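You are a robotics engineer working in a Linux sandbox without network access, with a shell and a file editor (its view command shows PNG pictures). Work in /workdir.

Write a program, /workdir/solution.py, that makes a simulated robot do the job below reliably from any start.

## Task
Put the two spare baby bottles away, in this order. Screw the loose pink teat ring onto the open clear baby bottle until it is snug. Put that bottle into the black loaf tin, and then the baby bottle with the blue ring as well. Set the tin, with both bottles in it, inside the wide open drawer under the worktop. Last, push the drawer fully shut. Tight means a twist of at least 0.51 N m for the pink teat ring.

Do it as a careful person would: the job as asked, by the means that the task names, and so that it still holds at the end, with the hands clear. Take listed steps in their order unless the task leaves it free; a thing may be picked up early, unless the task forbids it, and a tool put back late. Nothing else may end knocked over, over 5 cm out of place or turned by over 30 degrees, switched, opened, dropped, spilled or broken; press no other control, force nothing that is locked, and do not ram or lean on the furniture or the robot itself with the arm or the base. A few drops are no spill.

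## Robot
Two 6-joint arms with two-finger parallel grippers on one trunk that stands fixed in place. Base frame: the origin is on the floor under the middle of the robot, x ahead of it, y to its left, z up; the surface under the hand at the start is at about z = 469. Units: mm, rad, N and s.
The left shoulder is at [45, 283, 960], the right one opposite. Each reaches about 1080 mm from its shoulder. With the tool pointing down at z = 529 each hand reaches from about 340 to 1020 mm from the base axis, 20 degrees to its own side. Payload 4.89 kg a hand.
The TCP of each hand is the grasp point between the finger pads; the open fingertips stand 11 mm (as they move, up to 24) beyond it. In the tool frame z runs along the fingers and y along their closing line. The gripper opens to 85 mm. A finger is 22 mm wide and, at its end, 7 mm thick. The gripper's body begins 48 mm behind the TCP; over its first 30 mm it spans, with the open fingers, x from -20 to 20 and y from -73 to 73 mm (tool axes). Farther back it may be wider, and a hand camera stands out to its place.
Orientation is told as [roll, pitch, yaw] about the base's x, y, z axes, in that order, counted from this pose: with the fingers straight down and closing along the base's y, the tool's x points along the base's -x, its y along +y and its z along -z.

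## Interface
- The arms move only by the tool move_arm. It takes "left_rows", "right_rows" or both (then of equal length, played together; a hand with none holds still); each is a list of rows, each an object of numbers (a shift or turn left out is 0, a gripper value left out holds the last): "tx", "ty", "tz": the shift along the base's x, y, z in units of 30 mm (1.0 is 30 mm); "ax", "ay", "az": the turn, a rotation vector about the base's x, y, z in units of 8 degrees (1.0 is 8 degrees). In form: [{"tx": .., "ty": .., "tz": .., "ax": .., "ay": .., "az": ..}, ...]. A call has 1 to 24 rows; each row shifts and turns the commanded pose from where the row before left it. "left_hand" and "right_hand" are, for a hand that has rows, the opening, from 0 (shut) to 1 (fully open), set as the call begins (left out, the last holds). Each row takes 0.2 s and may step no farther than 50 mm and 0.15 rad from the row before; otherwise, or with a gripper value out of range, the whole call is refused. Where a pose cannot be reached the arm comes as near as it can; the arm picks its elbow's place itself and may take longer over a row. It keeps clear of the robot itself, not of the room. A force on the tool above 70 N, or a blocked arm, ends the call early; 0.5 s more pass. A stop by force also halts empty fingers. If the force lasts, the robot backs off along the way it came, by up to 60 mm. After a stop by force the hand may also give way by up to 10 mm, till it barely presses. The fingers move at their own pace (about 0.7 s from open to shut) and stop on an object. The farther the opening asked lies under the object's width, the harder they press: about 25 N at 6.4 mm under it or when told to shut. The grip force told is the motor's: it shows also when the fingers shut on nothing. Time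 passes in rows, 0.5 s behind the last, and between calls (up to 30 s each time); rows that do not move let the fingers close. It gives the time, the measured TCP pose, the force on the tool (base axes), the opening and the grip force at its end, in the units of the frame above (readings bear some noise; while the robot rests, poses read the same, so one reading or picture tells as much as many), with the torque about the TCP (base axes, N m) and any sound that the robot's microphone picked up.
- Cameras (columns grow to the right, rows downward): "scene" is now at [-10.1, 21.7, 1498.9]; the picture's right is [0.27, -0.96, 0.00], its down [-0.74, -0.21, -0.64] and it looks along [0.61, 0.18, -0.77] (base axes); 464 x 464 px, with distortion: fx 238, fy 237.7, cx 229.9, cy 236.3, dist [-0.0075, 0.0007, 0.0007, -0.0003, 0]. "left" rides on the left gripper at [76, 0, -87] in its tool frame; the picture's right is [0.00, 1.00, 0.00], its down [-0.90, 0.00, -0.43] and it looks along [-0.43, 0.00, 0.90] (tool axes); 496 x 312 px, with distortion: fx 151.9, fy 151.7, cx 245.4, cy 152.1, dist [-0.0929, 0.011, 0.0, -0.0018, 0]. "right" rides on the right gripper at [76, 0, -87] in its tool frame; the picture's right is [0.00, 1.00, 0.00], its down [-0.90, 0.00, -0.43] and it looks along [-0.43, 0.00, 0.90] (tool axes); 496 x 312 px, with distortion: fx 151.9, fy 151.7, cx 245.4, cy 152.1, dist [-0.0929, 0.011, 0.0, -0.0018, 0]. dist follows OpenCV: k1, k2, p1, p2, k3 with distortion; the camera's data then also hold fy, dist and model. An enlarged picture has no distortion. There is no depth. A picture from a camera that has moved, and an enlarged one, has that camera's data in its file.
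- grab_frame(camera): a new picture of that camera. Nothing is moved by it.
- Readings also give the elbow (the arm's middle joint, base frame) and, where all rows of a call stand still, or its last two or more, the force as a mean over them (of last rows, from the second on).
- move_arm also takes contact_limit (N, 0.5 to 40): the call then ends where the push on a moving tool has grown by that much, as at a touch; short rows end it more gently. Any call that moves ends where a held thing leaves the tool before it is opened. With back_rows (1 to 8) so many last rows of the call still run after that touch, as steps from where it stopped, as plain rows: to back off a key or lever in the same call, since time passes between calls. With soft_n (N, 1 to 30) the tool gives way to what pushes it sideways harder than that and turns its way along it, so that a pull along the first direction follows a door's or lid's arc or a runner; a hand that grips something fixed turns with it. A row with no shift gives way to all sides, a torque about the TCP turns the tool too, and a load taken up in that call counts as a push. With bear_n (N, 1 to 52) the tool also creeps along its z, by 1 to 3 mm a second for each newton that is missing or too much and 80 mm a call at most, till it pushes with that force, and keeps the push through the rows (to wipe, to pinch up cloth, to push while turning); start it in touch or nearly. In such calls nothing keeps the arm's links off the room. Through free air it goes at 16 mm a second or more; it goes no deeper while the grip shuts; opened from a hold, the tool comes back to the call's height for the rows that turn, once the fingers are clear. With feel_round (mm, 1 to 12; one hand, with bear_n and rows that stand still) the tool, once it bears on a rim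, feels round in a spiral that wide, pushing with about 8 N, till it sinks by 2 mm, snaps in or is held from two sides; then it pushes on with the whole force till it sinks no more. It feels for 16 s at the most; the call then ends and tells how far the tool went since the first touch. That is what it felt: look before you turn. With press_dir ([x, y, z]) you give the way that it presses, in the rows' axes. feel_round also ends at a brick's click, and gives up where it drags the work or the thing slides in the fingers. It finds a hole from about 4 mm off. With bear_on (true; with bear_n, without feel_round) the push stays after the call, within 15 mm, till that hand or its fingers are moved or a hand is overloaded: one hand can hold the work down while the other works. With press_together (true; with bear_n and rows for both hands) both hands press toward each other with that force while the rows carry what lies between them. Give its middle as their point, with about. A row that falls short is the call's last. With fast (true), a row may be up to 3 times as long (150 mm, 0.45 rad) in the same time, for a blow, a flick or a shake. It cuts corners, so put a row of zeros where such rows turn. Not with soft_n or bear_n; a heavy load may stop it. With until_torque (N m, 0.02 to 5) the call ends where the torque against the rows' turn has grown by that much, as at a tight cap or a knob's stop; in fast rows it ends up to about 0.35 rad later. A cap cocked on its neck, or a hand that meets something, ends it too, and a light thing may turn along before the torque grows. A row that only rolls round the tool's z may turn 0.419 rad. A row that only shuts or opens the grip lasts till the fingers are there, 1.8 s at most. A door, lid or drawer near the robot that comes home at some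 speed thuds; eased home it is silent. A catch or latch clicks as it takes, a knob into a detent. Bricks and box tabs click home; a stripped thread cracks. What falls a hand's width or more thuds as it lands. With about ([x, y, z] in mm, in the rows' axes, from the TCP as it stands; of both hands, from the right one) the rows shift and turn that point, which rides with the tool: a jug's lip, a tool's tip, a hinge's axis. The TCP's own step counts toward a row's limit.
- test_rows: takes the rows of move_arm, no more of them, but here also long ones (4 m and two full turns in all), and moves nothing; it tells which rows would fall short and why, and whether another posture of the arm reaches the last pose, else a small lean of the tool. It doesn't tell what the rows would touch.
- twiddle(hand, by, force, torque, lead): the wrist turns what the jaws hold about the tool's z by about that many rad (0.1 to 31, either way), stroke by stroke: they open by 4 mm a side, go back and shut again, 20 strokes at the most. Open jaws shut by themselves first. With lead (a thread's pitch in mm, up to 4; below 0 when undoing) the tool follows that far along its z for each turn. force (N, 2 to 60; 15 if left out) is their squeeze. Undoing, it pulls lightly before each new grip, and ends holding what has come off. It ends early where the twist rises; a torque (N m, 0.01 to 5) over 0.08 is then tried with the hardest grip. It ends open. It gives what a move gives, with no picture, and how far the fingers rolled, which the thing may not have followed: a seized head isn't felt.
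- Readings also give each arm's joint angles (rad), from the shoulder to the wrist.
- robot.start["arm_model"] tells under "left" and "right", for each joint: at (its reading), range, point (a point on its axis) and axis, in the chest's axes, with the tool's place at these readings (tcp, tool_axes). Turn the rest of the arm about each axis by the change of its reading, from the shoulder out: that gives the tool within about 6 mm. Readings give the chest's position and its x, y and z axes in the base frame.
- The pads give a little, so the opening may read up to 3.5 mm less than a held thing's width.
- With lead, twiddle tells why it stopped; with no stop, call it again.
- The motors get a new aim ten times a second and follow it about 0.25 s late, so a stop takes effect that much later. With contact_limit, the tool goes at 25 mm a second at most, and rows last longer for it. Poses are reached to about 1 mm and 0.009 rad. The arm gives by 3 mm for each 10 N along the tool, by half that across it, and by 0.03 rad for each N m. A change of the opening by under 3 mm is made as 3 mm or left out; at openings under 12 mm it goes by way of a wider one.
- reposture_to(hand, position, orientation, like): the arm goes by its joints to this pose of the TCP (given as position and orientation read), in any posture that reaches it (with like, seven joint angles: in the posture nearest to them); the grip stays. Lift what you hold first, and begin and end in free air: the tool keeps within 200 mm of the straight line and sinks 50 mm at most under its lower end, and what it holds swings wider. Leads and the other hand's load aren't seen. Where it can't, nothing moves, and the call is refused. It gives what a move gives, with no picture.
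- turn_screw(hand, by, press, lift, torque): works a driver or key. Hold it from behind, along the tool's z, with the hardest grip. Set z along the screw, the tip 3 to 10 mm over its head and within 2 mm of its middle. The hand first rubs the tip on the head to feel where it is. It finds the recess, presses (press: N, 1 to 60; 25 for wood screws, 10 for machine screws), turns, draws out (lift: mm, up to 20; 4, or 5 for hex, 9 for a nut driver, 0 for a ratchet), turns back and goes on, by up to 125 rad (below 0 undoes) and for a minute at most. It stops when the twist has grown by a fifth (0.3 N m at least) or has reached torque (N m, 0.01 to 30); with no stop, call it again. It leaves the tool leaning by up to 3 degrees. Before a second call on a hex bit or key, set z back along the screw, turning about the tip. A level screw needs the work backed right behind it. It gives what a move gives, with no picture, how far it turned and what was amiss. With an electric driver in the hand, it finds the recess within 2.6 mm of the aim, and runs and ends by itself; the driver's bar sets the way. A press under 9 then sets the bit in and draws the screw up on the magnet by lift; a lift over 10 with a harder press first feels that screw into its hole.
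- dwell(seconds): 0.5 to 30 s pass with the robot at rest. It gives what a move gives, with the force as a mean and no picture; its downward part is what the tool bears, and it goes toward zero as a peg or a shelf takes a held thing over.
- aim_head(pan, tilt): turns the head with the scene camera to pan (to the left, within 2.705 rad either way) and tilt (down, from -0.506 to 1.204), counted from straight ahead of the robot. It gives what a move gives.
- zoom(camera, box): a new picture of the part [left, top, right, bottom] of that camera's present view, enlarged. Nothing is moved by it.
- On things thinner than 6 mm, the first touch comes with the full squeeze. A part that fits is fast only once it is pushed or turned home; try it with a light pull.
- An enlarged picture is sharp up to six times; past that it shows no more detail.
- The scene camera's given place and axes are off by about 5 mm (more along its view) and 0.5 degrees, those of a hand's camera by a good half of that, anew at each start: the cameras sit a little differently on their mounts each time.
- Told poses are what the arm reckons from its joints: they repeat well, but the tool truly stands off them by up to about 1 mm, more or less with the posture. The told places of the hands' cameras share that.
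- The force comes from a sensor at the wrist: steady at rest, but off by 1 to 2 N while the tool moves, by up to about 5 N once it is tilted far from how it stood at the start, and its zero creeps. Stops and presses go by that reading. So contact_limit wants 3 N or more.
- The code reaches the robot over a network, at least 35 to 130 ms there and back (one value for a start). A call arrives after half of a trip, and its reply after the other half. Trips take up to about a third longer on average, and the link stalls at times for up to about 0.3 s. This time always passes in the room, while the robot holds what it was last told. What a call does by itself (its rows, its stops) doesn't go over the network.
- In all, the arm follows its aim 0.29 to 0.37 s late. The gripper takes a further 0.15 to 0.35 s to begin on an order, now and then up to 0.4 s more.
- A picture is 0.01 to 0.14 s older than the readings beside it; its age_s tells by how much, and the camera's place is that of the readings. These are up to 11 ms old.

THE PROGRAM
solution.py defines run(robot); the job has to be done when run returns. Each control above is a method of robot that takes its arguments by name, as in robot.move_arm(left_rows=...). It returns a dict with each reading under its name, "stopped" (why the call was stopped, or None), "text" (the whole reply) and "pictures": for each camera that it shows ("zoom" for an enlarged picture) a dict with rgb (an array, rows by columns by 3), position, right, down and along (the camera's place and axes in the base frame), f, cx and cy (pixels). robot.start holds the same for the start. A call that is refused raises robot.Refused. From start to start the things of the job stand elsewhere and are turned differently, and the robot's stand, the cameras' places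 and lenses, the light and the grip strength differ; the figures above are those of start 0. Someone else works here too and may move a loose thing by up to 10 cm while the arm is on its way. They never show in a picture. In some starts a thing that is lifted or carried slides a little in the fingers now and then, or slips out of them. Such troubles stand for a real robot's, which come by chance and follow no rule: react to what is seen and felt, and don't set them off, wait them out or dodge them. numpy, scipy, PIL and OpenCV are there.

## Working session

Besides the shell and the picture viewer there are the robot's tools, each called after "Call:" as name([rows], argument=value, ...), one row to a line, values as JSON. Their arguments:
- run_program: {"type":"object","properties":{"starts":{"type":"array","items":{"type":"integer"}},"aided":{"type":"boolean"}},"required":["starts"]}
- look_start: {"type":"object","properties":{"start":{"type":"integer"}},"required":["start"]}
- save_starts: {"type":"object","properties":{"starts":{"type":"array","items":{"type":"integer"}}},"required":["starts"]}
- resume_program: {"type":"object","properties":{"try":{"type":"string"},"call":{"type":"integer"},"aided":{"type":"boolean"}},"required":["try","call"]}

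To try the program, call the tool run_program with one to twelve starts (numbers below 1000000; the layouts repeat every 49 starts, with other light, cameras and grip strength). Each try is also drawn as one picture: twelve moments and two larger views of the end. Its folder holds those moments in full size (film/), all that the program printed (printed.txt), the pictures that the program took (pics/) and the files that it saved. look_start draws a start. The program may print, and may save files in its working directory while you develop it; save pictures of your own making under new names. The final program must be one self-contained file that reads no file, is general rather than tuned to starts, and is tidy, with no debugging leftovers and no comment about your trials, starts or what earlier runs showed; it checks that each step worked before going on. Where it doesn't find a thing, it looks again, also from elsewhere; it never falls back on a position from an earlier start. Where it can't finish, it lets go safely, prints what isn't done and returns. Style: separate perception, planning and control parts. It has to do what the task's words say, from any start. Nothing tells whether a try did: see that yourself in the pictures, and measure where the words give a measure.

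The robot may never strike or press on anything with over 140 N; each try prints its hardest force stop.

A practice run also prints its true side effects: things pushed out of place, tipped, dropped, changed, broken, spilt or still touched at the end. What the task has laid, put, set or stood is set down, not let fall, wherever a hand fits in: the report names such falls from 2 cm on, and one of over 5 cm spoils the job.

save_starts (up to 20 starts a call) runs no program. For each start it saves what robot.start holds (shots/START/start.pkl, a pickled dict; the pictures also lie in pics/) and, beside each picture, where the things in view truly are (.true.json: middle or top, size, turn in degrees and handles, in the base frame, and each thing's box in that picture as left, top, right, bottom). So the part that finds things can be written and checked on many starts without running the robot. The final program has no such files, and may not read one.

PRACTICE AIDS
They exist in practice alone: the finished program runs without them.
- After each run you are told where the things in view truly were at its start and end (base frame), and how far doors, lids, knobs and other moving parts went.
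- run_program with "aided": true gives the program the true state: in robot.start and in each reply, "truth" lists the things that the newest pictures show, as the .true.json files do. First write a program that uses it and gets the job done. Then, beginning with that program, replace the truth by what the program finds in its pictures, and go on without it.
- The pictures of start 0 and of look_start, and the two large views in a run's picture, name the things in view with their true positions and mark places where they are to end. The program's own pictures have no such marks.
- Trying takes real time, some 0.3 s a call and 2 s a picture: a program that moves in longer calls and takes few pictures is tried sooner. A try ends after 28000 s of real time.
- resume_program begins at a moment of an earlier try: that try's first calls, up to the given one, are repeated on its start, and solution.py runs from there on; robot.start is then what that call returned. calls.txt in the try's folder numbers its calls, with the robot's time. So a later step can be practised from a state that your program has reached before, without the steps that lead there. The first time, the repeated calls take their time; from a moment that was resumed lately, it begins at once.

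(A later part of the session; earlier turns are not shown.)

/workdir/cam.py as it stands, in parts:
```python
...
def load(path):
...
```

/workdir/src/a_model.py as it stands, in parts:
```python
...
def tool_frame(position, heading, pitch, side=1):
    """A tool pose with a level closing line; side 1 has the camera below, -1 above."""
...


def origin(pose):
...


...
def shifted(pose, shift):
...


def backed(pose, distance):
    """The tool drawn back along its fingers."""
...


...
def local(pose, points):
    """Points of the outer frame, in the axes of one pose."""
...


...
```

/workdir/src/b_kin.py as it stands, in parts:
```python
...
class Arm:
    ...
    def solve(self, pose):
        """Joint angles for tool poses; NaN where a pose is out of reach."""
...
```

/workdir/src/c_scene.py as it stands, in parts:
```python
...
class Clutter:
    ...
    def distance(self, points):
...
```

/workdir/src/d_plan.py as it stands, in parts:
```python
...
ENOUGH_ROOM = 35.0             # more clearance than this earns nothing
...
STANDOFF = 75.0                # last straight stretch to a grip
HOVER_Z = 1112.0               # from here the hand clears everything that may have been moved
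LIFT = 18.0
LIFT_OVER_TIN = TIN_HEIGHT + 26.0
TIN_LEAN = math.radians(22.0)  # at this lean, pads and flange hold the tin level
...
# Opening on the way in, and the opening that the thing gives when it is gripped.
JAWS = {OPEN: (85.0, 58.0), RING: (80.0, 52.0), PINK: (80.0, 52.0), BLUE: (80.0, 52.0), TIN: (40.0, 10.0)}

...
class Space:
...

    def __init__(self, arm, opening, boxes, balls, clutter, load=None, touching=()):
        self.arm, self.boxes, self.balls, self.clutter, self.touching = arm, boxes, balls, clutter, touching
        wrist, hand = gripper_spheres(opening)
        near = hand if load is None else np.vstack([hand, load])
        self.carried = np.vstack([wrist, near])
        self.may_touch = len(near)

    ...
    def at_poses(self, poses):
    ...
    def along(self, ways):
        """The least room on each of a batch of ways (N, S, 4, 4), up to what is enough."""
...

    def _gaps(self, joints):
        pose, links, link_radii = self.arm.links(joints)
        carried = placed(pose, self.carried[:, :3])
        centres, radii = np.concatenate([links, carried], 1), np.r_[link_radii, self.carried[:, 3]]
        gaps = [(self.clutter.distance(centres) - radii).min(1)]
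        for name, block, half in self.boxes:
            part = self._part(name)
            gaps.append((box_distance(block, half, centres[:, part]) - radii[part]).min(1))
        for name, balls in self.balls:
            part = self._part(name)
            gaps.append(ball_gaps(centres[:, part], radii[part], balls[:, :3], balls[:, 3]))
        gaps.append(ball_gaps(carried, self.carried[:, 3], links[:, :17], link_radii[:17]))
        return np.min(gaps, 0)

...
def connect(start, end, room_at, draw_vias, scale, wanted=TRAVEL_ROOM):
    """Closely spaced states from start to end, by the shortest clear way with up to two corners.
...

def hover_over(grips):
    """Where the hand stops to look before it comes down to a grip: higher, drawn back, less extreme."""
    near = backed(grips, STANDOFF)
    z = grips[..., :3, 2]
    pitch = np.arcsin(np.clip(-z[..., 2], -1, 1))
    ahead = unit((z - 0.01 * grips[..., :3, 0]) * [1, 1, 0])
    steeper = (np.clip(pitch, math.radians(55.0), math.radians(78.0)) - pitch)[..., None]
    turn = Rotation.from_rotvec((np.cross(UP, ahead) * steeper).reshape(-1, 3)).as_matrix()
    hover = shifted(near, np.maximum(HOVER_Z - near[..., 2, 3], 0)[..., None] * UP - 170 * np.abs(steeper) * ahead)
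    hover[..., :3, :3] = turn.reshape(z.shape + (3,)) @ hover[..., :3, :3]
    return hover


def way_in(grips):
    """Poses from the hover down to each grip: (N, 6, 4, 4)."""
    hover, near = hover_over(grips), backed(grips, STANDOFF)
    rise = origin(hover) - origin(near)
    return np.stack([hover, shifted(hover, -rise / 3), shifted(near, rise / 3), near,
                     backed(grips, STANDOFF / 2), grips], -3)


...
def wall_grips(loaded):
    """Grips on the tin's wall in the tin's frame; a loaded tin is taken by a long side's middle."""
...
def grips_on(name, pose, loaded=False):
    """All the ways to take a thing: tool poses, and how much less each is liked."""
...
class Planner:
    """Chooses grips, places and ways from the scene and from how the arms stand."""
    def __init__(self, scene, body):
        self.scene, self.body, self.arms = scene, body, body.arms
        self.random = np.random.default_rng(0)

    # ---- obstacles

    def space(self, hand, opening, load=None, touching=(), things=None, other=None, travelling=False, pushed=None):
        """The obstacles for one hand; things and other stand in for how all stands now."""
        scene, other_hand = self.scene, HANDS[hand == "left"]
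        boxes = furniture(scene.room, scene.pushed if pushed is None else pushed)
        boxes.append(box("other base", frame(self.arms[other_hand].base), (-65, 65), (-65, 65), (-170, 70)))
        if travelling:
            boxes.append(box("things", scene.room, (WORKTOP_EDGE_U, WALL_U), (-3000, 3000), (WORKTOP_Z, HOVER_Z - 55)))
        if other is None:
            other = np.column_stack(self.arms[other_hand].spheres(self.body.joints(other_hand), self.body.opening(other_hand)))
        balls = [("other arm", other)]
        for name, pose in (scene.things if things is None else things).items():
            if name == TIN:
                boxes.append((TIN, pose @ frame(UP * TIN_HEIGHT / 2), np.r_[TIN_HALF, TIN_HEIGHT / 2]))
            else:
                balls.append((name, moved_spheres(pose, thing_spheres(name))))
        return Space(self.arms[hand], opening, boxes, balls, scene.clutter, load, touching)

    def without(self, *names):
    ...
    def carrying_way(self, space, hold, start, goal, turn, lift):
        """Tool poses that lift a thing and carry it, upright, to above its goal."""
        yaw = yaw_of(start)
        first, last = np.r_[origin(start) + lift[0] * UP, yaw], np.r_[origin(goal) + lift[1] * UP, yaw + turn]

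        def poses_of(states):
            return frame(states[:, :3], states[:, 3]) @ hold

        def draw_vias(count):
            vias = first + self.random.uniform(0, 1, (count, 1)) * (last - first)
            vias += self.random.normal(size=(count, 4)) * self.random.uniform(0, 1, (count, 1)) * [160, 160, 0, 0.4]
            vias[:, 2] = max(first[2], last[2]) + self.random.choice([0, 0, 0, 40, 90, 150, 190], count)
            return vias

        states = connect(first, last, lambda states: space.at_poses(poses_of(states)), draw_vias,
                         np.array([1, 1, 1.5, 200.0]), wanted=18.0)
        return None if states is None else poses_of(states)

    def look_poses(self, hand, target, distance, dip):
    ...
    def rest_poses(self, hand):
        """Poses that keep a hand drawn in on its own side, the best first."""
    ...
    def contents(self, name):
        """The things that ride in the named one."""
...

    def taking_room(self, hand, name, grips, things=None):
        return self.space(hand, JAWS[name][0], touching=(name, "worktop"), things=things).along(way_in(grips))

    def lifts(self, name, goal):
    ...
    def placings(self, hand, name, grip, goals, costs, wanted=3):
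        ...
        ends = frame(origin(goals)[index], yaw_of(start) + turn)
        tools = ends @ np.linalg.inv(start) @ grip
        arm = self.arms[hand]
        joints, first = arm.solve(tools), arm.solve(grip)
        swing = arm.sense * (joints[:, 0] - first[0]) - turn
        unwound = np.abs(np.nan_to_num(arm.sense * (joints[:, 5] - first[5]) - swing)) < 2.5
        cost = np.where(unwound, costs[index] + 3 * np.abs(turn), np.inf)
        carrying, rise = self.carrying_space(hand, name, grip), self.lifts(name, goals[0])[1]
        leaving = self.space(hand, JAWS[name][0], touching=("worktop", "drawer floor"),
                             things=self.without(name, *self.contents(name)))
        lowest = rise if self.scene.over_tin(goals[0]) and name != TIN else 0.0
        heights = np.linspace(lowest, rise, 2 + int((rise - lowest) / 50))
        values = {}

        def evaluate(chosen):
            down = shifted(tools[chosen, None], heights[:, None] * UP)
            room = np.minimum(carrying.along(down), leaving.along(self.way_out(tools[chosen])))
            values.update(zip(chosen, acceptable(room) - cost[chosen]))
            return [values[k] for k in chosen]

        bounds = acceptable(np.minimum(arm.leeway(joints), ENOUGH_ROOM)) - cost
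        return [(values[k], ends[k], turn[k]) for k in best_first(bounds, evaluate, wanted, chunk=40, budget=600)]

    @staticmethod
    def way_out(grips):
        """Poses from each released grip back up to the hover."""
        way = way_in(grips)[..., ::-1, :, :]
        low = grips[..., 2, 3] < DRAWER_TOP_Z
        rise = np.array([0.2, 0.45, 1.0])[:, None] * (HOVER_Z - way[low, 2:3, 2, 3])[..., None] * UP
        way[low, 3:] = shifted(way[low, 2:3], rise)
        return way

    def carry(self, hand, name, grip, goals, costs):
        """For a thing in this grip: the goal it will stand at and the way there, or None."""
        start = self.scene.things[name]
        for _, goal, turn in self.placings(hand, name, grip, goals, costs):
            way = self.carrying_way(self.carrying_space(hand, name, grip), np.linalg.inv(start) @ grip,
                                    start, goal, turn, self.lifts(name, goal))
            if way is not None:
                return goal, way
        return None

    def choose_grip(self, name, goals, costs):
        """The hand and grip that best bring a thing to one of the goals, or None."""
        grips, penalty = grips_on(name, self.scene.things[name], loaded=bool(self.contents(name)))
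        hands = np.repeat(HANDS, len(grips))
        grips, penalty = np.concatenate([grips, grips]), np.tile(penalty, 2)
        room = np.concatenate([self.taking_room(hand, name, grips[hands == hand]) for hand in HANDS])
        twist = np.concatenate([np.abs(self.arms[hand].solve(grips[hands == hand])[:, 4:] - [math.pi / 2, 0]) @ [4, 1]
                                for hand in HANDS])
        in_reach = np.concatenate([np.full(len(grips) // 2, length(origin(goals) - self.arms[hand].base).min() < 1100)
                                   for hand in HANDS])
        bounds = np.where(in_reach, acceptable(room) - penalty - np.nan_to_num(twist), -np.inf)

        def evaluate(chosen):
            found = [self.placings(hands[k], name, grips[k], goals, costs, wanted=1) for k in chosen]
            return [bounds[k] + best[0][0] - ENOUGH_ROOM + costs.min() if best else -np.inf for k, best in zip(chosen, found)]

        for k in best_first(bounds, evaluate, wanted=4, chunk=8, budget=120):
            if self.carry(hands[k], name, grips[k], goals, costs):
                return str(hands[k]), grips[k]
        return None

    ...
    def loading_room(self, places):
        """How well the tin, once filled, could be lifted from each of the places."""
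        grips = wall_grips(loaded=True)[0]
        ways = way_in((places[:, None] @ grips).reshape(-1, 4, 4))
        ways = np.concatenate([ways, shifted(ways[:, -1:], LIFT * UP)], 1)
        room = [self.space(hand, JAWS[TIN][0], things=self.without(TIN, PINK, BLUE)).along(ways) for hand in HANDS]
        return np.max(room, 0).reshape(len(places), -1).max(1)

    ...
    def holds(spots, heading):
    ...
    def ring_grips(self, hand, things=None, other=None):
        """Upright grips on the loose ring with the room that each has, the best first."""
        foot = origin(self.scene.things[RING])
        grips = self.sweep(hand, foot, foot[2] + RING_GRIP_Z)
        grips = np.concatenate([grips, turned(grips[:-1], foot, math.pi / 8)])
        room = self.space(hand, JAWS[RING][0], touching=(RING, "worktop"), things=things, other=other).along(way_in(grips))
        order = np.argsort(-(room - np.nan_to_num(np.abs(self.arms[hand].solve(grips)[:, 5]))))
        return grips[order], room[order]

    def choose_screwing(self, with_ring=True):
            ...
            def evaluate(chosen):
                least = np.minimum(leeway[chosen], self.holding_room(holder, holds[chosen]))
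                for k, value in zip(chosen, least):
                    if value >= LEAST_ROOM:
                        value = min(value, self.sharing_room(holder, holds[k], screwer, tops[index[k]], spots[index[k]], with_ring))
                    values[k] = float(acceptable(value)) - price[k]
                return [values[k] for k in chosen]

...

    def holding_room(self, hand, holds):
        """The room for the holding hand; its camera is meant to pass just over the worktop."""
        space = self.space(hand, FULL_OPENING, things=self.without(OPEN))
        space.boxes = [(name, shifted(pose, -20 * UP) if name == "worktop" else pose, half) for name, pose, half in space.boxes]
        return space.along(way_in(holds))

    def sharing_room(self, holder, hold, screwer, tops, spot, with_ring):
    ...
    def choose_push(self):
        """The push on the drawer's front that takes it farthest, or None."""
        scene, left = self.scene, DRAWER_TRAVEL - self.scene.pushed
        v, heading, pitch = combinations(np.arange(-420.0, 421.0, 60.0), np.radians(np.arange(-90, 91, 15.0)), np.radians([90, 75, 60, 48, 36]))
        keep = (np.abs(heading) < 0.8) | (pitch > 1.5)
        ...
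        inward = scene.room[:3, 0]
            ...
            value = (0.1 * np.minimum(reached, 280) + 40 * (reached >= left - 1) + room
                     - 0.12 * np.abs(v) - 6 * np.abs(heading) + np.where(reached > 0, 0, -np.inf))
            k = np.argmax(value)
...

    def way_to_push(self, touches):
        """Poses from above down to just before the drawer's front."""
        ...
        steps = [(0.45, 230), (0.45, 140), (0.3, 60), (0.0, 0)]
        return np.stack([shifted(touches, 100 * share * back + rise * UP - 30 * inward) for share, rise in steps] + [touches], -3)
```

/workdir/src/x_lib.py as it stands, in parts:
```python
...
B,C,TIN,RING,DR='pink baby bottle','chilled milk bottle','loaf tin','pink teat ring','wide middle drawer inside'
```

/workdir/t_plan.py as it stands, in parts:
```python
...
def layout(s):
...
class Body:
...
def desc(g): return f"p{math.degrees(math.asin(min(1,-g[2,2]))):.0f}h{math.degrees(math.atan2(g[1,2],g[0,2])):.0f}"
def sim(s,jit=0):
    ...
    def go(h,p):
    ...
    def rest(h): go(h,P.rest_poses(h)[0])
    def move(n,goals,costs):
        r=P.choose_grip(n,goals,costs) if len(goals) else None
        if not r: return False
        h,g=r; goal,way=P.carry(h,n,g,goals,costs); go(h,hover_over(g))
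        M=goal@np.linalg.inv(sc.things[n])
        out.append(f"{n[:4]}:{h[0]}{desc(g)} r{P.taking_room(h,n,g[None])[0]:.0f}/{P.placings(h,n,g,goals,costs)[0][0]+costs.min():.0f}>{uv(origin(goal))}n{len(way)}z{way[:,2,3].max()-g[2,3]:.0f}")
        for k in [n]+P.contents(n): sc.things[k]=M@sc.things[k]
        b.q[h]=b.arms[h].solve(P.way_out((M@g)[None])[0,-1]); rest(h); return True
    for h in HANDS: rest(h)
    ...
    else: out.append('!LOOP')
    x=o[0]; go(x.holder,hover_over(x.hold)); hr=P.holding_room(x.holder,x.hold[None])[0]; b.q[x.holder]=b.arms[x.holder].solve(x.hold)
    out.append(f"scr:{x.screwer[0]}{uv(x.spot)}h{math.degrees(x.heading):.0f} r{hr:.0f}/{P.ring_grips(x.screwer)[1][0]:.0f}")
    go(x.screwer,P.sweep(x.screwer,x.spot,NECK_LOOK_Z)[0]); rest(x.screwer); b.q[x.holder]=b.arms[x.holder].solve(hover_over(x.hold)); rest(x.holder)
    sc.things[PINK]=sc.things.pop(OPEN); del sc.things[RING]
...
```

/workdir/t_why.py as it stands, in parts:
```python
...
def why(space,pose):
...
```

```bash
cd /workdir && python3 - <<'EOF'
s=open('src/d_plan.py').read()
s=s.replace("""        states = connect(first, last, lambda states: space.at_poses(poses_of(states)), draw_vias,
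                         np.array([1, 1, 1.5, 200.0]), wanted=18.0)
        return None if states is None else poses_of(states)
""","""        for wanted in (20.0, 9.0):
            states = connect(first, last, lambda states: space.at_poses(poses_of(states)), draw_vias,
                             np.array([1, 1, 1.5, 200.0]), wanted)
            if states is not None:
                return poses_of(states)
        return None
""")
open('src/d_plan.py','w').write(s)
EOF
(python3 t_plan.py 0 $(seq 0 2 48) > /tmp/p0.txt 2>&1 &) ; timeout 560 python3 t_plan.py 0 $(seq 1 2 47) > /tmp/p1.txt 2>&1; sleep 20; cat /tmp/p0.txt /tmp/p1.txt | sort -n | cut -c1-330
```

```text
                     ~~~^^^^^^^
           ^^^^^^^^
           ~~~~^^^^^^^^^^^^^^^^^^^^^^^
    h,g=r; goal,way=P.carry(h,n,g,goals,costs); go(h,hover_over(g))
    if not move(TIN,*P.tin_stations()): return out+['!NOSTATION']
    t=time.time(); o=sim(s,jit); print(s,f'{time.time()-t:.0f}s',' '.join(o),flush=True)
  File "/workdir/t_plan.py", line 36, in move
  File "/workdir/t_plan.py", line 58, in sim
  File "/workdir/t_plan.py", line 71, in <module>
0 9s open:lp35h-20 r28/27>(231,-50)n13z18 scr:l(230,-49)h10 r35/28 pink:lp75h-30 r35/27>(210,-236)n14z100 blue:rp60h0 r35/27>(203,-359)n14z100 loaf:lp68h-3 r26/30>(-80,0)n28z18 push:rp90h45v0+296 push:rp36h0v0+124
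Traceback (most recent call last):
TypeError: cannot unpack non-iterable NoneType object
1 18s open:lp35h-30 r35/27>(231,225)n28z58 scr:l(231,224)h30 r35/35 pink:rp60h40 r35/27>(395,-407)n35z100 blue:rp30h30 r27/25>(432,-288)n18z100 loaf:rp68h-17 r26/32>(-55,0)n32z18 !NOPUSH
2 13s open:lp35h30 r35/27>(286,-75)n8z18 scr:l(286,-75)h40 r35/35 loaf:rp61h44 r35/25>(406,-400)n7z5 pink:rp60h30 r35/27>(353,-367)n19z100 blue:rp45h-10 r35/25>(458,-432)n20z100 loaf:rp68h58 r26/33>(-55,0)n33z18 push:lp36h-30v420+420
3 8s scr:l(234,-60)h40 r35/35 loaf:rp68h12 r35/23>(406,-320)n10z5 pink:rp60h30 r35/27>(354,-286)n16z100 blue:rp45h0 r35/25>(457,-353)n14z100 loaf:rp68h57 r26/32>(-55,0)n31z18 push:lp36h-15v420+420
4 7s scr:l(182,-115)h40 r35/35 loaf:rp61h2 r33/26>(436,-360)n6z5 pink:rp60h30 r35/27>(402,-308)n18z100 blue:rp45h0 r35/27>(469,-411)n17z100 loaf:rp68h33 r26/31>(-55,0)n34z18 push:lp36h-15v420+420
5 13s open:rp35h-50 r19/27>(256,-75)n18z18 scr:r(256,-74)h-20 r35/31 loaf:rp61h-11 r35/25>(406,-280)n7z5 pink:rp75h0 r35/27>(359,-238)n14z100 blue:rp45h0 r35/27>(452,-321)n20z100 loaf:rp68h3 r26/34>(-54,0)n29z18 push:lp36h-75v120+420
6 20s open:rp35h20 r35/27>(231,-75)n5z18 scr:l(231,-75)h40 r35/35 loaf:rp61h9 r35/25>(346,-200)n6z5 pink:rp60h30 r35/27>(308,-249)n14z100 blue:rp45h0 r35/18>(383,-150)n26z100 loaf:lp68h-37 r26/32>(-55,0)n26z18 push:rp90h45v0+296 push:rp36h0v0+124
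7 7s scr:l(222,-34)h50 r35/24 loaf:rp47h43 r35/26>(406,-360)n7z5 pink:rp45h30 r35/27>(408,-421)n25z100 blue:rp45h20 r35/27>(403,-298)n14z100 loaf:rp68h2 r26/30>(-55,0)n36z18 push:rp90h45v0+296 push:rp36h0v0+124
8 15s open:lp35h-10 r35/27>(231,-125)n6z18 scr:l(231,-124)h30 r35/35 loaf:rp61h-24 r35/24>(316,-360)n9z5 pink:rp60h30 r35/27>(291,-417)n19z100 blue:rp60h0 r35/27>(340,-302)n18z100 loaf:rp68h-23 r26/30>(-55,-180)n24z18 push:rp90h45v0+296 push:lp36h0v0+124
9 7s scr:l(195,-160)h30 r35/35 pink:rp45h20 r35/27>(456,-309)n18z100 blue:rp45h0 r35/27>(443,-432)n14z100 loaf:rp68h-6 r26/30>(-55,-120)n32z18 push:lp36h-30v420+420
10 12s open:lp35h-10 r35/27>(211,-50)n9z18 scr:l(211,-50)h40 r35/30 loaf:rp61h55 r35/23>(316,-320)n15z5 pink:rp45h30 r35/27>(341,-376)n21z100 blue:rp60h-10 r35/25>(290,-263)n25z100 loaf:rp68h24 r26/31>(-55,0)n30z18 push:rp90h0v0+296 push:rp36h0v0+124
11 12s open:lp35h0 r34/27>(256,-75)n13z18 scr:l(255,-75)h30 r35/35 loaf:rp61h48 r35/26>(346,-280)n4z5 pink:rp75h20 r35/27>(285,-266)n15z100 blue:rp60h-10 r35/25>(406,-293)n19z100 loaf:rp68h77 r26/34>(-55,0)n26z18 !NOPUSH
12 12s open:rp45h20 r35/27>(231,-75)n8z18 scr:l(231,-74)h40 r35/35 loaf:rp68h12 r35/24>(316,-280)n10z5 pink:rp60h30 r35/27>(282,-331)n18z100 blue:rp45h-20 r35/27>(349,-228)n29z100 loaf:lp68h-33 r26/32>(-55,0)n27z18 push:rp90h45v0+296 push:rp36h0v0+124
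13 20s open:rp35h20 r35/27>(256,-75)n3z18 scr:l(256,-74)h30 r35/35 loaf:rp61h7 r35/26>(436,-320)n6z5 pink:rp60h20 r35/27>(399,-269)n16z100 blue:rp45h-10 r35/26>(472,-370)n19z100 loaf:rp68h36 r26/31>(-55,0)n33z18 !NOPUSH
14 16s open:lp35h-20 r35/27>(256,-75)n4z18 scr:l(255,-75)h20 r35/35 pink:rp75h20 r35/27>(197,-386)n20z100 blue:rp60h-10 r35/27>(278,-293)n22z100 loaf:lp68h-41 r26/32>(-55,0)n26z18 !NOPUSH
15 10s open:rp45h40 r35/27>(286,-100)n6z18 scr:l(286,-100)h-10 r35/35 pink:lp75h-20 r35/27>(204,-352)n17z100 blue:rp30h30 r22/27>(255,-465)n19z100 loaf:rp68h24 r26/31>(-55,0)n30z18 push:lp36h-30v420+420
16 15s open:rp35h40 r31/27>(286,-75)n7z18 scr:l(286,-75)h40 r35/35 loaf:rp61h-23 r35/22>(436,-360)n13z5 pink:rp60h20 r35/27>(426,-421)n22z100 blue:rp45h0 r35/27>(445,-298)n19z100 loaf:rp68h-9 r26/30>(-55,-180)n30z18 push:lp36h-30v420+420
17 1s !NOMOVE
18 10s open:rp45h-20 r15/25>(286,-500)n30z18 scr:r(286,-500)h-70 r35/35 pink:rp90h-40 r35/27>(288,-276)n15z100 blue:rp45h-50 r35/27>(256,-157)n27z100 loaf:rp68h-30 r26/34>(-5,0)n19z18 push:lp36h-75v120+420
19 21s open:lp35h-30 r35/27>(231,-75)n11z18 scr:l(231,-74)h40 r35/35 loaf:rp61h24 r35/24>(346,-200)n13z5 pink:rp60h30 r35/27>(298,-239)n14z100 blue:rp45h0 r35/4>(393,-160)n19z100 loaf:lp68h-50 r26/33>(-55,0)n25z18 push:rp90h45v0+296 push:lp36h0v0+124
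20 18s open:lp35h-20 r35/27>(211,-50)n10z18 scr:l(210,-50)h30 r35/35 loaf:rp61h42 r33/26>(436,-320)n5z5 pink:rp45h30 r35/27>(422,-259)n19z100 blue:rp45h-20 r35/26>(449,-380)n21z100 loaf:rp68h13 r26/30>(-55,0)n35z18 push:rp90h-45v0+296 push:rp36h0v0+124
21 3s !NOMOVE
23 16s open:rp45h-20 r35/27>(231,200)n13z18 scr:r(231,200)h-50 r29/35 loaf:rp61h-44 r35/27>(436,-279)n3z5 pink:rp60h0 r35/27>(392,-236)n26z100 blue:rp45h-70 r35/25>(479,-323)n20z100 loaf:rp68h-0 r26/29>(-54,60)n34z18 push:rp36h-75v-0+420
25 10s scr:l(169,-218)h30 r35/35 loaf:rp61h11 r35/25>(376,-240)n7z5 pink:rp60h20 r35/27>(372,-301)n15z100 blue:rp45h0 r35/26>(379,-178)n30z140 loaf:rp68h-3 r26/30>(-55,-120)n27z18 push:rp90h45v0+296 push:lp36h0v0+124
27 12s open:lp35h-70 r35/26>(231,-75)n15z18 scr:l(231,-75)h30 r35/35 pink:rp60h30 r35/27>(191,-580)n28z100 blue:rp45h-10 r31/27>(202,-457)n17z100 loaf:rp68h-5 r26/30>(-55,-120)n28z18 push:rp90h45v0+296 push:rp36h0v0+124
29 8s scr:l(177,-48)h40 r35/35 loaf:rp47h-6 r35/27>(436,-320)n6z5 pink:rp60h30 r35/27>(414,-261)n20z100 blue:rp45h0 r35/27>(457,-378)n17z100 loaf:rp68h20 r26/31>(-55,0)n34z18 !NOPUSH
31 14s open:lp35h-20 r35/27>(231,-75)n7z18 scr:l(231,-75)h40 r35/35 loaf:rp68h12 r35/25>(316,-280)n10z5 pink:rp60h30 r35/27>(282,-331)n18z100 blue:rp45h0 r35/27>(349,-228)n17z100 loaf:lp68h-33 r26/32>(-55,0)n27z18 push:rp90h45v0+296 push:lp36h0v0+124
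33 18s open:rp35h20 r35/27>(231,-175)n3z18 scr:l(230,-175)h30 r35/35 pink:rp75h20 r35/27>(240,-414)n16z100 blue:rp60h0 r35/27>(235,-537)n17z100 loaf:rp68h-2 r26/30>(-55,-120)n28z18 push:lp36h-30v420+420
35 33s open:lp35h10 r35/27>(256,-75)n18z18 scr:l(256,-75)h40 r35/35 loaf:rp68h44 r35/26>(406,-240)n4z5 pink:rp60h30 r35/27>(361,-283)n16z100 blue:rp75h-10 r35/27>(216,-210)n23z18 blue:lp45h-20 r35/27>(450,-196)n17z100 loaf:lp68h-46 r26/32>(-55,-60)n27z18 push:lp36h-15v420+420
37 9s open:lp35h20 r14/27>(196,-50)n11z18 scr:l(196,-49)h20 r26/30 loaf:rp61h52 r35/22>(286,-280)n18z5 pink:rp60h30 r35/27>(279,-218)n14z100 blue:rp60h-10 r35/27>(292,-341)n15z100 loaf:rp68h6 r26/30>(-55,0)n30z18 push:rp90h0v0+296 push:rp36h0v0+124
39 18s open:lp35h-20 r35/27>(256,-75)n8z18 scr:l(255,-75)h30 r35/35 loaf:rp68h36 r35/25>(406,-360)n5z5 pink:rp75h20 r35/27>(366,-408)n21z100 blue:rp45h10 r35/26>(445,-311)n16z100 loaf:rp68h-39 r26/33>(-55,-60)n30z18 !NOPUSH
41 20s open:rp35h30 r35/27>(256,-75)n4z18 scr:l(256,-75)h40 r35/35 loaf:lp61h-0 r35/21>(406,-240)n7z5 pink:lp60h-10 r35/27>(375,-185)n14z100 blue:rp45h0 r35/27>(436,-294)n14z100 loaf:rp68h29 r26/31>(-55,0)n31z18 push:lp36h-30v420+420
43 18s open:rp35h10 r35/27>(231,-75)n14z18 scr:l(231,-75)h40 r35/35 loaf:rp61h46 r35/26>(406,-280)n8z5 pink:rp45h30 r35/27>(408,-341)n20z100 blue:rp45h0 r35/26>(403,-218)n20z100 loaf:rp68h2 r26/30>(-55,-120)n29z18 push:rp90h45v0+296 push:rp36h0v0+124
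45 8s open:rp35h20 r35/27>(196,-25)n11z18 scr:l(196,-25)h50 r35/21 pink:rp60h30 r35/27>(299,-393)n22z100 blue:rp45h-10 r35/25>(394,-472)n15z100 loaf:rp68h50 r26/32>(-55,0)n33z18 push:lp90h0v0+296 push:lp36h0v0+124
47 8s open:lp35h10 r34/27>(231,-75)n12z18 scr:l(230,-74)h-10 r35/31 pink:lp60h-10 r35/27>(178,-316)n16z100 blue:rp60h-10 r35/26>(301,-303)n18z100 loaf:rp68h96 r26/35>(-55,0)n23z18 push:rp90h45v0+296 push:lp36h0v0+124
```

```bash
cd /workdir && cat > t_d.py <<'EOF'
from t_why import *
def setup(s):
    st=pickle.load(open(f'shots/{s}/start.pkl','rb')); sc=layout(s); b=Body(st); P=Planner(sc,b)
    for h in HANDS: b.q[h]=b.arms[h].solve(P.rest_poses(h)[0])
    print(s,origin(sc.room),{k:np.round(local(sc.room,origin(v))[:2]) for k,v in sc.things.items()}, {h:np.round(local(sc.room,b.arms[h].base)) for h in HANDS})
    return sc,b,P
sc,b,P=setup(1)
for h in HANDS:
  for v in (-240,-120,0,120):
    for hd in (0,90,-90):
        t=tool_frame(np.zeros(3),np.radians(hd),np.radians(90.)); t=sc.room@shifted(t,vec(PANEL_OUT_U-11,v,712))
        sp=P.space(h,0.,things={},touching=('panel',))
        print(h,v,hd,[why(sp,p) for p in P.way_to_push(t[None])[0][[0,3]]])
for s in (17,21):
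    sc,b,P=setup(s)
    G,pen=grips_on(OPEN,sc.things[OPEN])
    for h in HANDS:
        sp=P.space(h,85,touching=(OPEN,'worktop'))
        r=sp.at_poses(G); k=np.argsort(-r)[:4]
        for i in k:
            print(h,desc(G[i]),'at grip %.0f'%r[i],[why(sp,p) for p in way_in(G[i][None])[0][[0,2,3,5]]])
EOF
python3 t_d.py | cut -c1-220
```

```text
1 [540.  30.   0.] {'open bottle': array([ 253., -244.]), 'blue bottle': array([ 565., -466.]), 'loaf tin': array([ 414., -348.]), 'pink ring': array([230.,  60.])} {'left': array([-480.,  390.,  960.]), 'right': array([
left -240 0 ['other arm:18#-1 head:69#6', 'stand:-8#28 other arm:34#-1']
left -240 90 ['other arm:27#-1 lee:40#-1', 'stand:2#31 other arm:34#-1']
left -240 -90 ['other arm:31#-1 head:69#6', 'stand:2#38 other arm:34#-1']
left -120 0 ['lee:97#-1 stand:100#0', 'stand:-8#28 column:41#28']
left -120 90 ['lee:50#-1 other arm:90#-1', 'stand:2#31 lee:50#-1']
left -120 -90 ['lee:97#-1 stand:100#0', 'stand:2#38 column:68#38']
left 0 0 ['lee:69#-1 stand:100#0', 'stand:-8#28 column:40#28']
left 0 90 ['lee:66#-1 stand:100#0', 'stand:2#31 lee:49#-1']
left 0 -90 ['lee:69#-1 stand:100#0', 'stand:2#38 lee:49#-1']
left 120 0 ['lee:46#-1 stand:100#0', 'stand:-8#28 lee:20#-1']
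left 120 90 ['lee:46#-1 stand:100#0', 'stand:2#31 lee:20#-1']
left 120 -90 ['lee:46#-1 stand:100#0', 'stand:2#38 lee:20#-1']
right -240 0 ['lee:38#-1 stand:100#0', 'stand:-8#28 lee:6#-1']
right -240 90 ['lee:38#-1 stand:100#0', 'stand:2#31 lee:6#-1']
right -240 -90 ['lee:38#-1 stand:100#0', 'stand:2#38 lee:6#-1']
right -120 0 ['lee:57#-1 stand:100#0', 'stand:-8#28 lee:34#-1']
right -120 90 ['lee:57#-1 stand:100#0', 'stand:2#31 lee:34#-1']
right -120 -90 ['lee:57#-1 stand:100#0', 'stand:2#38 lee:34#-1']
right 0 0 ['lee:82#-1 stand:100#0', 'stand:-8#28 column:40#28']
right 0 90 ['lee:82#-1 stand:100#0', 'stand:2#31 lee:65#-1']
right 0 -90 ['lee:57#-1 stand:100#0', 'stand:2#38 lee:57#-1']
right 120 0 ['other arm:68#-1 head:95#6', 'stand:-8#28 column:73#28']
right 120 90 ['other arm:77#-1 head:95#6', 'stand:2#31 panel:79#26']
right 120 -90 ['lee:44#-1 other arm:48#-1', 'stand:2#38 lee:44#-1']
17 [ 474. -290.    0.] {'open bottle': array([623., -94.]), 'blue bottle': array([ 238., -283.]), 'loaf tin': array([ 588., -230.]), 'pink ring': array([230.,  60.])} {'left': array([-795.,  209.,  960.]), 'right': array
left p35h-180 at grip -999 ['unreach -999', 'unreach -999', 'unreach -999', 'unreach -999']
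left p35h-180 at grip -999 ['unreach -999', 'unreach -999', 'unreach -999', 'unreach -999']
left p35h-170 at grip -999 ['unreach -999', 'unreach -999', 'unreach -999', 'unreach -999']
left p35h-170 at grip -999 ['unreach -999', 'unreach -999', 'unreach -999', 'unreach -999']
right p55h40 at grip 39 ['wall cupboards:-18#22 lee:45#-1', 'wall cupboards:22#22 wall:49#32', 'wall cupboards:41#22 wall:49#32', 'open bottle:39#-1 wall:46#32']
right p55h50 at grip 39 ['unreach -999', 'wall cupboards:22#22 lee:26#-1', 'lee:35#-1 wall:37#32', 'open bottle:39#-1 wall:40#32']
right p55h30 at grip 39 ['wall cupboards:-18#22 wall:63#34', 'wall cupboards:22#22 wall:63#34', 'wall cupboards:41#22 wall:63#34', 'loaf tin:39#34 open bottle:39#-1']
right p45h40 at grip 33 ['wall cupboards:-18#22 lee:49#-1', 'lee:49#-1 wall:52#32', 'lee:49#-1 loaf tin:49#36', 'loaf tin:33#27 open bottle:37#-1']
21 [590. 130.   0.] {'open bottle': array([448., -55.]), 'blue bottle': array([ 237., -443.]), 'loaf tin': array([ 442., -246.]), 'pink ring': array([230.,  60.])} {'left': array([-530.,  290.,  960.]), 'right': array([-
left p35h10 at grip 1 ['lee:48#-1 clutter:61#36', 'clutter:33#36 lee:73#-1', 'clutter:22#34 lee:67#-1', 'clutter:1#34 pink ring:30#-1']
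left p35h10 at grip 1 ['lee:34#-1 clutter:61#43', 'lee:23#-1 clutter:33#43', 'clutter:22#41 lee:22#-1', 'clutter:1#41 lee:20#-1']
left p45h10 at grip 1 ['lee:16#-1 clutter:32#34', 'clutter:15#34 lee:48#-1', 'clutter:13#34 lee:47#-1', 'clutter:1#34 lee:3#-1']
left p45h10 at grip 1 ['lee:16#-1 clutter:32#41', 'clutter:15#41 lee:28#-1', 'clutter:13#41 lee:27#-1', 'clutter:1#41 lee:3#-1']
right p35h-180 at grip -999 ['unreach -999', 'unreach -999', 'unreach -999', 'unreach -999']
right p35h-180 at grip -999 ['unreach -999', 'unreach -999', 'unreach -999', 'unreach -999']
right p35h-170 at grip -999 ['unreach -999', 'unreach -999', 'unreach -999', 'unreach -999']
right p35h-170 at grip -999 ['unreach -999', 'unreach -999', 'unreach -999', 'unreach -999']
```

```bash
cd /workdir && python3 - <<'EOF'
s=open('src/d_plan.py').read()
# slack for clutter
s=s.replace("""    def __init__(self, arm, opening, boxes, balls, clutter, load=None, touching=()):
        self.arm, self.boxes, self.balls, self.clutter, self.touching = arm, boxes, balls, clutter, touching
""","""    def __init__(self, arm, opening, boxes, balls, clutter, slack, load=None, touching=()):
        self.arm, self.boxes, self.balls, self.touching = arm, boxes, balls, touching
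        self.clutter, self.slack = clutter, slack
""")
s=s.replace("gaps = [(self.clutter.distance(centres) - radii).min(1)]","gaps = [(self.clutter.distance(centres) - radii).min(1) + self.slack]")
s=s.replace("boxes, balls, scene.clutter, load, touching)","boxes, balls, scene.clutter, self.slack, load, touching)")
s=s.replace("""        self.random = np.random.default_rng(0)
""","""        self.random = np.random.default_rng(0)
        self.slack = 0.0       # how much of the clutter map's generous outline may be used up
""")
# two hover styles
s=s.replace('''def hover_over(grips):
    """Where the hand stops to look before it comes down to a grip: higher, drawn back, less extreme."""
''','''def hover_over(grips, pitches):
    """Where the hand stops to look before it comes down to a grip: higher, drawn back, pitched so."""
''')
s=s.replace("np.clip(pitch, math.radians(55.0), math.radians(78.0))","np.clip(pitch, *np.radians(pitches))")
s=s.replace('''def way_in(grips):
    """Poses from the hover down to each grip: (N, 6, 4, 4)."""
    hover, near = hover_over(grips), backed(grips, STANDOFF)
    rise = origin(hover) - origin(near)
    return np.stack([hover, shifted(hover, -rise / 3), shifted(near, rise / 3), near,
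                     backed(grips, STANDOFF / 2), grips], -3)
''','''def way_in(grips, pitches):
    """Poses from the hover down to each grip: (N, 6, 4, 4)."""
    hover, near = hover_over(grips, pitches), backed(grips, STANDOFF)
    rise = origin(hover) - origin(near)
    way = np.stack([hover, shifted(hover, -rise / 3), shifted(near, rise / 3), near, backed(grips, STANDOFF / 2), grips], -3)
    low = grips[:, 2, 3] < DRAWER_TOP_Z
    way[low, :3] = shifted(near[low, None], np.array([1.0, 0.45, 0.2])[:, None] * (rise[low] * UP)[:, None])
    return way
''')
s=s.replace('''    def _gaps(self, joints):''','''    def approaches(self, grips):
        """For each grip the way in that has most room, and that room."""
        ways = way_in(grips, HOVER_PITCHES[0])
        room = self.along(ways)
        for pitches in HOVER_PITCHES[1:]:
            tight = np.flatnonzero(room < ENOUGH_ROOM)
            others = way_in(grips[tight], pitches)
            gain = self.along(others) - room[tight]
            ways[tight[gain > 3]] = others[gain > 3]
            room[tight[gain > 3]] += gain[gain > 3]
        return ways, room

    def _gaps(self, joints):''')
s=s.replace("LIFT = 18.0\n","HOVER_PITCHES = ((55.0, 78.0), (30.0, 45.0))\nLIFT = 18.0\n")
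s=s.replace('''    def taking_room(self, hand, name, grips, things=None):
        return self.space(hand, JAWS[name][0], touching=(name, "worktop"), things=things).along(way_in(grips))
''','''    def taking_space(self, hand, name, things=None, other=None):
        return self.space(hand, JAWS[name][0], touching=(name, "worktop", "drawer floor"), things=things, other=other)
''')
s=s.replace('''        leaving = self.space(hand, JAWS[name][0], touching=("worktop", "drawer floor"),
                             things=self.without(name, *self.contents(name)))
''','''        leaving = self.taking_space(hand, name, self.without(name, *self.contents(name)))
''')
s=s.replace("leaving.along(self.way_out(tools[chosen]))","leaving.approaches(tools[chosen])[1]")
a=s.index("    @staticmethod\n    def way_out"); b=s.index("    def carry(self")
s=s[:a]+s[b:]
s=s.replace("room = np.concatenate([self.taking_room(hand, name, grips[hands == hand]) for hand in HANDS])",
 "room = np.concatenate([self.taking_space(hand, name).approaches(grips[hands == hand])[1] for hand in HANDS])")
s=s.replace('''        grips = wall_grips(loaded=True)[0]
        ways = way_in((places[:, None] @ grips).reshape(-1, 4, 4))
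        ways = np.concatenate([ways, shifted(ways[:, -1:], LIFT * UP)], 1)
        room = [self.space(hand, JAWS[TIN][0], things=self.without(TIN, PINK, BLUE)).along(ways) for hand in HANDS]
''','''        grips = (places[:, None] @ wall_grips(loaded=True)[0]).reshape(-1, 4, 4)
        spaces = [self.space(hand, JAWS[TIN][0], things=self.without(TIN, PINK, BLUE)) for hand in HANDS]
        room = [np.minimum(space.approaches(grips)[1], space.at_poses(shifted(grips, LIFT * UP))) for space in spaces]
''')
s=s.replace('''room = self.space(hand, JAWS[RING][0], touching=(RING, "worktop"), things=things, other=other).along(way_in(grips))''',
 '''room = self.taking_space(hand, RING, things, other).approaches(grips)[1]''')
s=s.replace("self.holding_room(holder, holds[chosen]))","self.holding_space(holder).approaches(holds[chosen])[1])")
s=s.replace('''    def holding_room(self, hand, holds):
        """The room for the holding hand; its camera is meant to pass just over the worktop."""
        space = self.space(hand, FULL_OPENING, things=self.without(OPEN))
''','''    def holding_space(self, hand):
        """The obstacles for the holding hand; its camera is meant to pass just over the worktop."""
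        space = self.space(hand, JAWS[OPEN][0], things=self.without(OPEN))
''')
s=s.replace("        return space.along(way_in(holds))\n","        return space\n")
s=s.replace("JAWS = {OPEN: (85.0, 58.0), RING: (80.0, 52.0), PINK: (80.0, 52.0), BLUE: (80.0, 52.0)","JAWS = {OPEN: (80.0, 58.0), RING: (76.0, 52.0), PINK: (76.0, 52.0), BLUE: (76.0, 52.0)")
s=s.replace("np.radians(np.arange(-90, 91, 15.0)), np.radians([90, 75, 60, 48, 36]))","np.radians(np.arange(-180, 180, 15.0)), np.radians([90, 75, 60, 48, 36]))")
s=s.replace("- 0.12 * np.abs(v) - 6 * np.abs(heading)","- 0.12 * np.abs(v) - 3 * np.abs(heading)")
s=s.replace("rise * UP - 30 * inward)","rise * UP - 20 * inward)")
open('src/d_plan.py','w').write(s)
t=open('t_plan.py').read()
t=t.replace("""        r=P.choose_grip(n,goals,costs) if len(goals) else None
        if not r: return False
        h,g=r; goal,way=P.carry(h,n,g,goals,costs); go(h,hover_over(g))""","""        r=P.choose_grip(n,goals,costs) if len(goals) else None
        if not r and len(goals):
            P.slack=15; r=P.choose_grip(n,goals,costs); out.append('SLACK')
        if not r: P.slack=0; return False
        h,g=r; c=P.carry(h,n,g,goals,costs)
        if not c: P.slack=15; out.append('SLACK2'); c=P.carry(h,n,g,goals,costs)
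        goal,way=c; go(h,P.taking_space(h,n).approaches(g[None])[0][0,0])""")
t=t.replace("P.taking_room(h,n,g[None])[0]","P.taking_space(h,n).approaches(g[None])[1][0]")
t=t.replace("P.way_out((M@g)[None])[0,-1]); rest(h); return True","P.taking_space(h,n).approaches((M@g)[None])[0][0,0]); rest(h); P.slack=0; return True")
t=t.replace("go(x.holder,hover_over(x.hold)); hr=P.holding_room(x.holder,x.hold[None])[0]","w,hr=P.holding_space(x.holder).approaches(x.hold[None]); hr=hr[0]; go(x.holder,w[0,0])")
t=t.replace("solve(hover_over(x.hold))","solve(w[0,0])")
open('t_plan.py','w').write(t)
EOF
(python3 t_plan.py 0 22 24 26 28 30 32 34 36 38 40 42 44 46 48 > /tmp/p0.txt 2>&1 &) ; timeout 560 python3 t_plan.py 0 1 11 17 21 13 14 29 39 35 37 45 18 > /tmp/p1.txt 2>&1; sleep 60; cat /tmp/p0.txt /tmp/p1.txt | sort -n | cut -c1-330
```

```text
1 25s open:lp35h-30 r35/27>(231,225)n28z58 scr:l(231,224)h30 r35/35 pink:rp60h40 r35/27>(395,-407)n35z100 blue:rp45h0 r23/27>(432,-288)n17z100 loaf:rp68h-17 r26/32>(-55,0)n32z18 push:rp90h150v0+272 push:rp36h15v0+148
11 17s open:lp35h0 r35/27>(256,-75)n13z18 scr:l(255,-75)h30 r35/35 loaf:rp61h48 r35/26>(346,-280)n4z5 pink:rp75h20 r35/27>(285,-266)n15z100 blue:rp60h-10 r35/25>(406,-293)n19z100 loaf:rp68h77 r26/34>(-55,0)n26z18 push:rp90h150v0+272 push:rp36h-15v0+148
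13 27s open:rp35h20 r35/27>(256,-75)n3z18 scr:l(256,-74)h30 r35/35 loaf:rp61h7 r35/27>(436,-320)n5z5 pink:rp60h20 r35/27>(387,-280)n16z100 blue:rp45h-10 r35/25>(484,-359)n20z100 loaf:rp68h51 r24/32>(-55,0)n32z18 push:rp90h150v0+272 push:rp36h-15v0+148
14 22s open:lp35h-20 r35/27>(256,-75)n4z18 scr:l(255,-75)h20 r35/35 pink:rp75h20 r35/27>(197,-386)n20z100 blue:rp60h-10 r35/27>(278,-293)n22z100 loaf:lp68h-41 r26/32>(-55,0)n26z18 push:rp90h150v0+272 push:rp36h15v0+148
17 24s !NOWAY open:rp55h-40 r16/27>(255,199)n44z58 scr:r(255,199)h-50 r35/35 loaf:rp68h-47 r35/25>(436,-239)n12z5 pink:rp60h0 r35/27>(393,-194)n24z100 blue:rp45h-60 r35/26>(478,-285)n17z100 loaf:rp68h-2 r26/28>(-55,59)n33z18 push:rp36h-75v60+420
18 14s open:rp35h30 r32/27>(286,-500)n28z18 scr:r(285,-500)h-70 r35/35 pink:rp90h-40 r35/27>(288,-276)n15z100 blue:rp45h-50 r35/27>(256,-157)n27z100 loaf:rp68h-30 r26/34>(-5,0)n19z18 push:lp36h-75v120+420
21 15s open:lp35h10 r4/27>(211,-50)n13z18 scr:l(211,-50)h30 r35/35 loaf:rp68h22 r35/22>(376,-280)n10z5 pink:rp60h30 r35/27>(318,-255)n16z100 blue:rp45h0 r35/25>(433,-304)n16z100 loaf:rp68h67 r26/33>(-55,0)n28z18 push:rp90h0v0+296 push:rp36h0v0+124
22 13s open:rp35h30 r35/27>(231,-200)n10z18 scr:l(230,-200)h30 r35/35 loaf:lp47h36 r12/10>(316,-319)n29z155 pink:lp45h-20 r35/27>(268,-359)n14z100 blue:rp30h10 r35/22>(363,-280)n22z140 loaf:lp68h-5 r26/34>(-55,-59)n24z18 push:rp36h75v-180+420
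24 16s open:lp35h-10 r35/27>(231,-75)n9z18 scr:l(231,-75)h-10 r35/31 pink:rp75h30 r35/27>(233,-252)n14z100 blue:rp60h0 r35/26>(356,-269)n19z100 loaf:rp68h82 r26/34>(-55,0)n24z18 push:rp90h150v0+272 push:rp36h0v0+148
26 15s open:lp35h30 r35/27>(256,-75)n10z18 scr:l(256,-74)h30 r35/35 pink:rp45h20 r35/27>(471,-401)n23z100 blue:rp30h0 r35/27>(506,-282)n16z100 loaf:rp68h-16 r26/31>(-55,-60)n34z18 push:rp90h150v0+272 push:rp36h15v0+148
28 25s open:rp35h30 r35/27>(256,-75)n4z18 scr:l(255,-75)h40 r35/35 loaf:rp68h-15 r34/25>(406,-280)n7z5 pink:rp60h30 r35/27>(352,-248)n15z100 blue:rp45h0 r35/25>(459,-310)n18z100 loaf:rp68h60 r26/33>(-55,0)n30z18 push:rp90h150v0+272 push:rp36h0v0+148
29 13s scr:l(177,-48)h40 r35/35 loaf:rp68h20 r35/27>(436,-320)n6z5 pink:rp60h30 r35/27>(414,-261)n20z100 blue:rp45h0 r35/27>(457,-378)n17z100 loaf:rp68h20 r26/31>(-55,0)n34z18 push:rp90h150v0+272 push:rp36h15v0+148
30 13s open:lp45h-70 r35/26>(256,-75)n7z18 scr:l(255,-75)h40 r35/35 pink:rp75h30 r35/27>(258,-289)n15z100 blue:rp30h0 r35/21>(381,-286)n21z100 loaf:rp68h91 r26/34>(-55,0)n25z18 push:rp90h150v0+272 push:rp36h0v0+148
32 23s open:rp35h-20 r35/27>(255,199)n15z18 scr:r(255,199)h-50 r35/35 pink:rp75h0 r35/27>(347,-347)n31z100 blue:rp60h-70 r35/27>(383,-228)n24z100 loaf:rp68h-62 r26/32>(-54,0)n29z18 push:rp36h-75v60+420
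34 24s open:lp35h-10 r35/27>(256,-75)n5z18 scr:l(256,-75)h40 r35/35 loaf:rp68h8 r21/27>(436,-320)n6z5 pink:rp45h30 r35/27>(444,-381)n22z100 blue:rp45h-10 r35/27>(427,-258)n21z100 loaf:rp68h8 r26/30>(-55,0)n35z18 push:rp90h150v0+272 push:rp36h0v0+148
35 45s open:lp35h10 r35/27>(256,-75)n18z18 scr:l(256,-75)h40 r35/35 loaf:rp68h44 r35/26>(436,-240)n4z5 pink:rp60h30 r35/26>(404,-293)n17z100 SLACK blue:rp90h-10 r35/26>(216,-240)n21z18 blue:lp45h-20 r35/18>(467,-186)n17z100 loaf:lp68h-31 r26/31>(-55,-60)n30z18 push:rp90h150v-60+272 push:rp36h0v0+148
36 5s open:rp35h20 r31/27>(231,-200)n11z18 scr:l(231,-200)h30 r35/35 SLACK !NOSTATION
37 9s open:lp35h20 r15/27>(196,-50)n11z18 scr:l(196,-49)h20 r27/30 pink:lp60h-10 r35/27>(184,-227)n14z100 blue:rp45h0 r35/23>(307,-214)n22z100 loaf:lp68h-84 r26/35>(-55,0)n20z18 push:rp90h0v0+296 push:rp36h0v0+124
38 26s open:rp35h30 r35/27>(286,-75)n4z18 scr:l(285,-75)h40 r35/35 loaf:lp61h-45 r35/25>(436,-240)n6z5 pink:lp45h-10 r35/27>(453,-180)n14z100 blue:rp45h0 r35/27>(418,-299)n13z100 loaf:lp68h-16 r26/31>(-55,-60)n31z18 push:rp90h150v-60+272 push:rp36h0v0+148
39 24s open:lp35h-20 r35/27>(256,-75)n8z18 scr:l(255,-75)h30 r35/35 loaf:rp68h36 r35/26>(436,-360)n4z5 pink:rp60h20 r35/27>(396,-408)n21z100 blue:rp45h10 r35/26>(475,-311)n17z100 loaf:rp68h-39 r26/33>(-55,-60)n31z18 push:rp90h150v0+272 push:rp36h15v0+148
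40 22s open:lp35h-40 r35/27>(286,-125)n6z18 scr:r(286,-125)h-50 r35/35 loaf:rp61h-45 r35/27>(436,-239)n9z5 pink:rp60h0 r35/27>(391,-283)n14z100 blue:rp45h-40 r28/26>(480,-196)n18z100 loaf:rp68h-91 r26/33>(-54,-59)n28z18 push:lp36h-75v120+420
42 11s scr:l(197,-219)h30 r35/35 pink:lp60h-20 r35/27>(421,-113)n17z100 blue:rp45h0 r35/27>(388,-232)n18z100 loaf:lp68h-15 r26/30>(-55,-60)n29z18 push:rp90h150v-60+272 push:rp36h0v0+148
44 19s open:lp45h0 r32/27>(256,-75)n8z18 scr:l(256,-74)h30 r35/35 loaf:rp68h21 r35/27>(346,-240)n3z5 pink:rp75h20 r35/27>(288,-262)n14z100 blue:rp45h-10 r35/27>(403,-217)n17z100 loaf:lp68h-69 r26/34>(-55,0)n25z18 push:rp90h150v0+272 push:rp36h-15v0+148
45 10s open:rp35h20 r35/27>(196,-25)n11z18 scr:l(196,-25)h50 r35/21 pink:rp60h30 r35/27>(299,-393)n22z100 blue:rp45h-10 r35/25>(394,-472)n15z100 loaf:rp68h50 r26/32>(-55,0)n33z18 push:lp90h0v0+296 push:lp36h0v0+124
46 13s open:lp45h-10 r14/27>(231,-50)n13z18 scr:l(231,-49)h20 r35/35 loaf:rp68h-2 r35/25>(346,-200)n7z5 pink:lp60h-10 r35/27>(291,-229)n14z100 blue:rp30h40 r33/4>(400,-170)n14z100 loaf:lp68h-62 r26/34>(-55,0)n24z18 push:rp90h0v0+296 push:rp36h0v0+124
48 9s scr:l(184,-79)h40 r35/35 pink:rp60h30 r35/27>(333,-196)n14z100 blue:rp30h0 r35/5>(426,-113)n18z100 loaf:lp68h-48 r26/33>(-55,0)n26z18 push:rp90h150v0+272 push:rp36h0v0+148
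```

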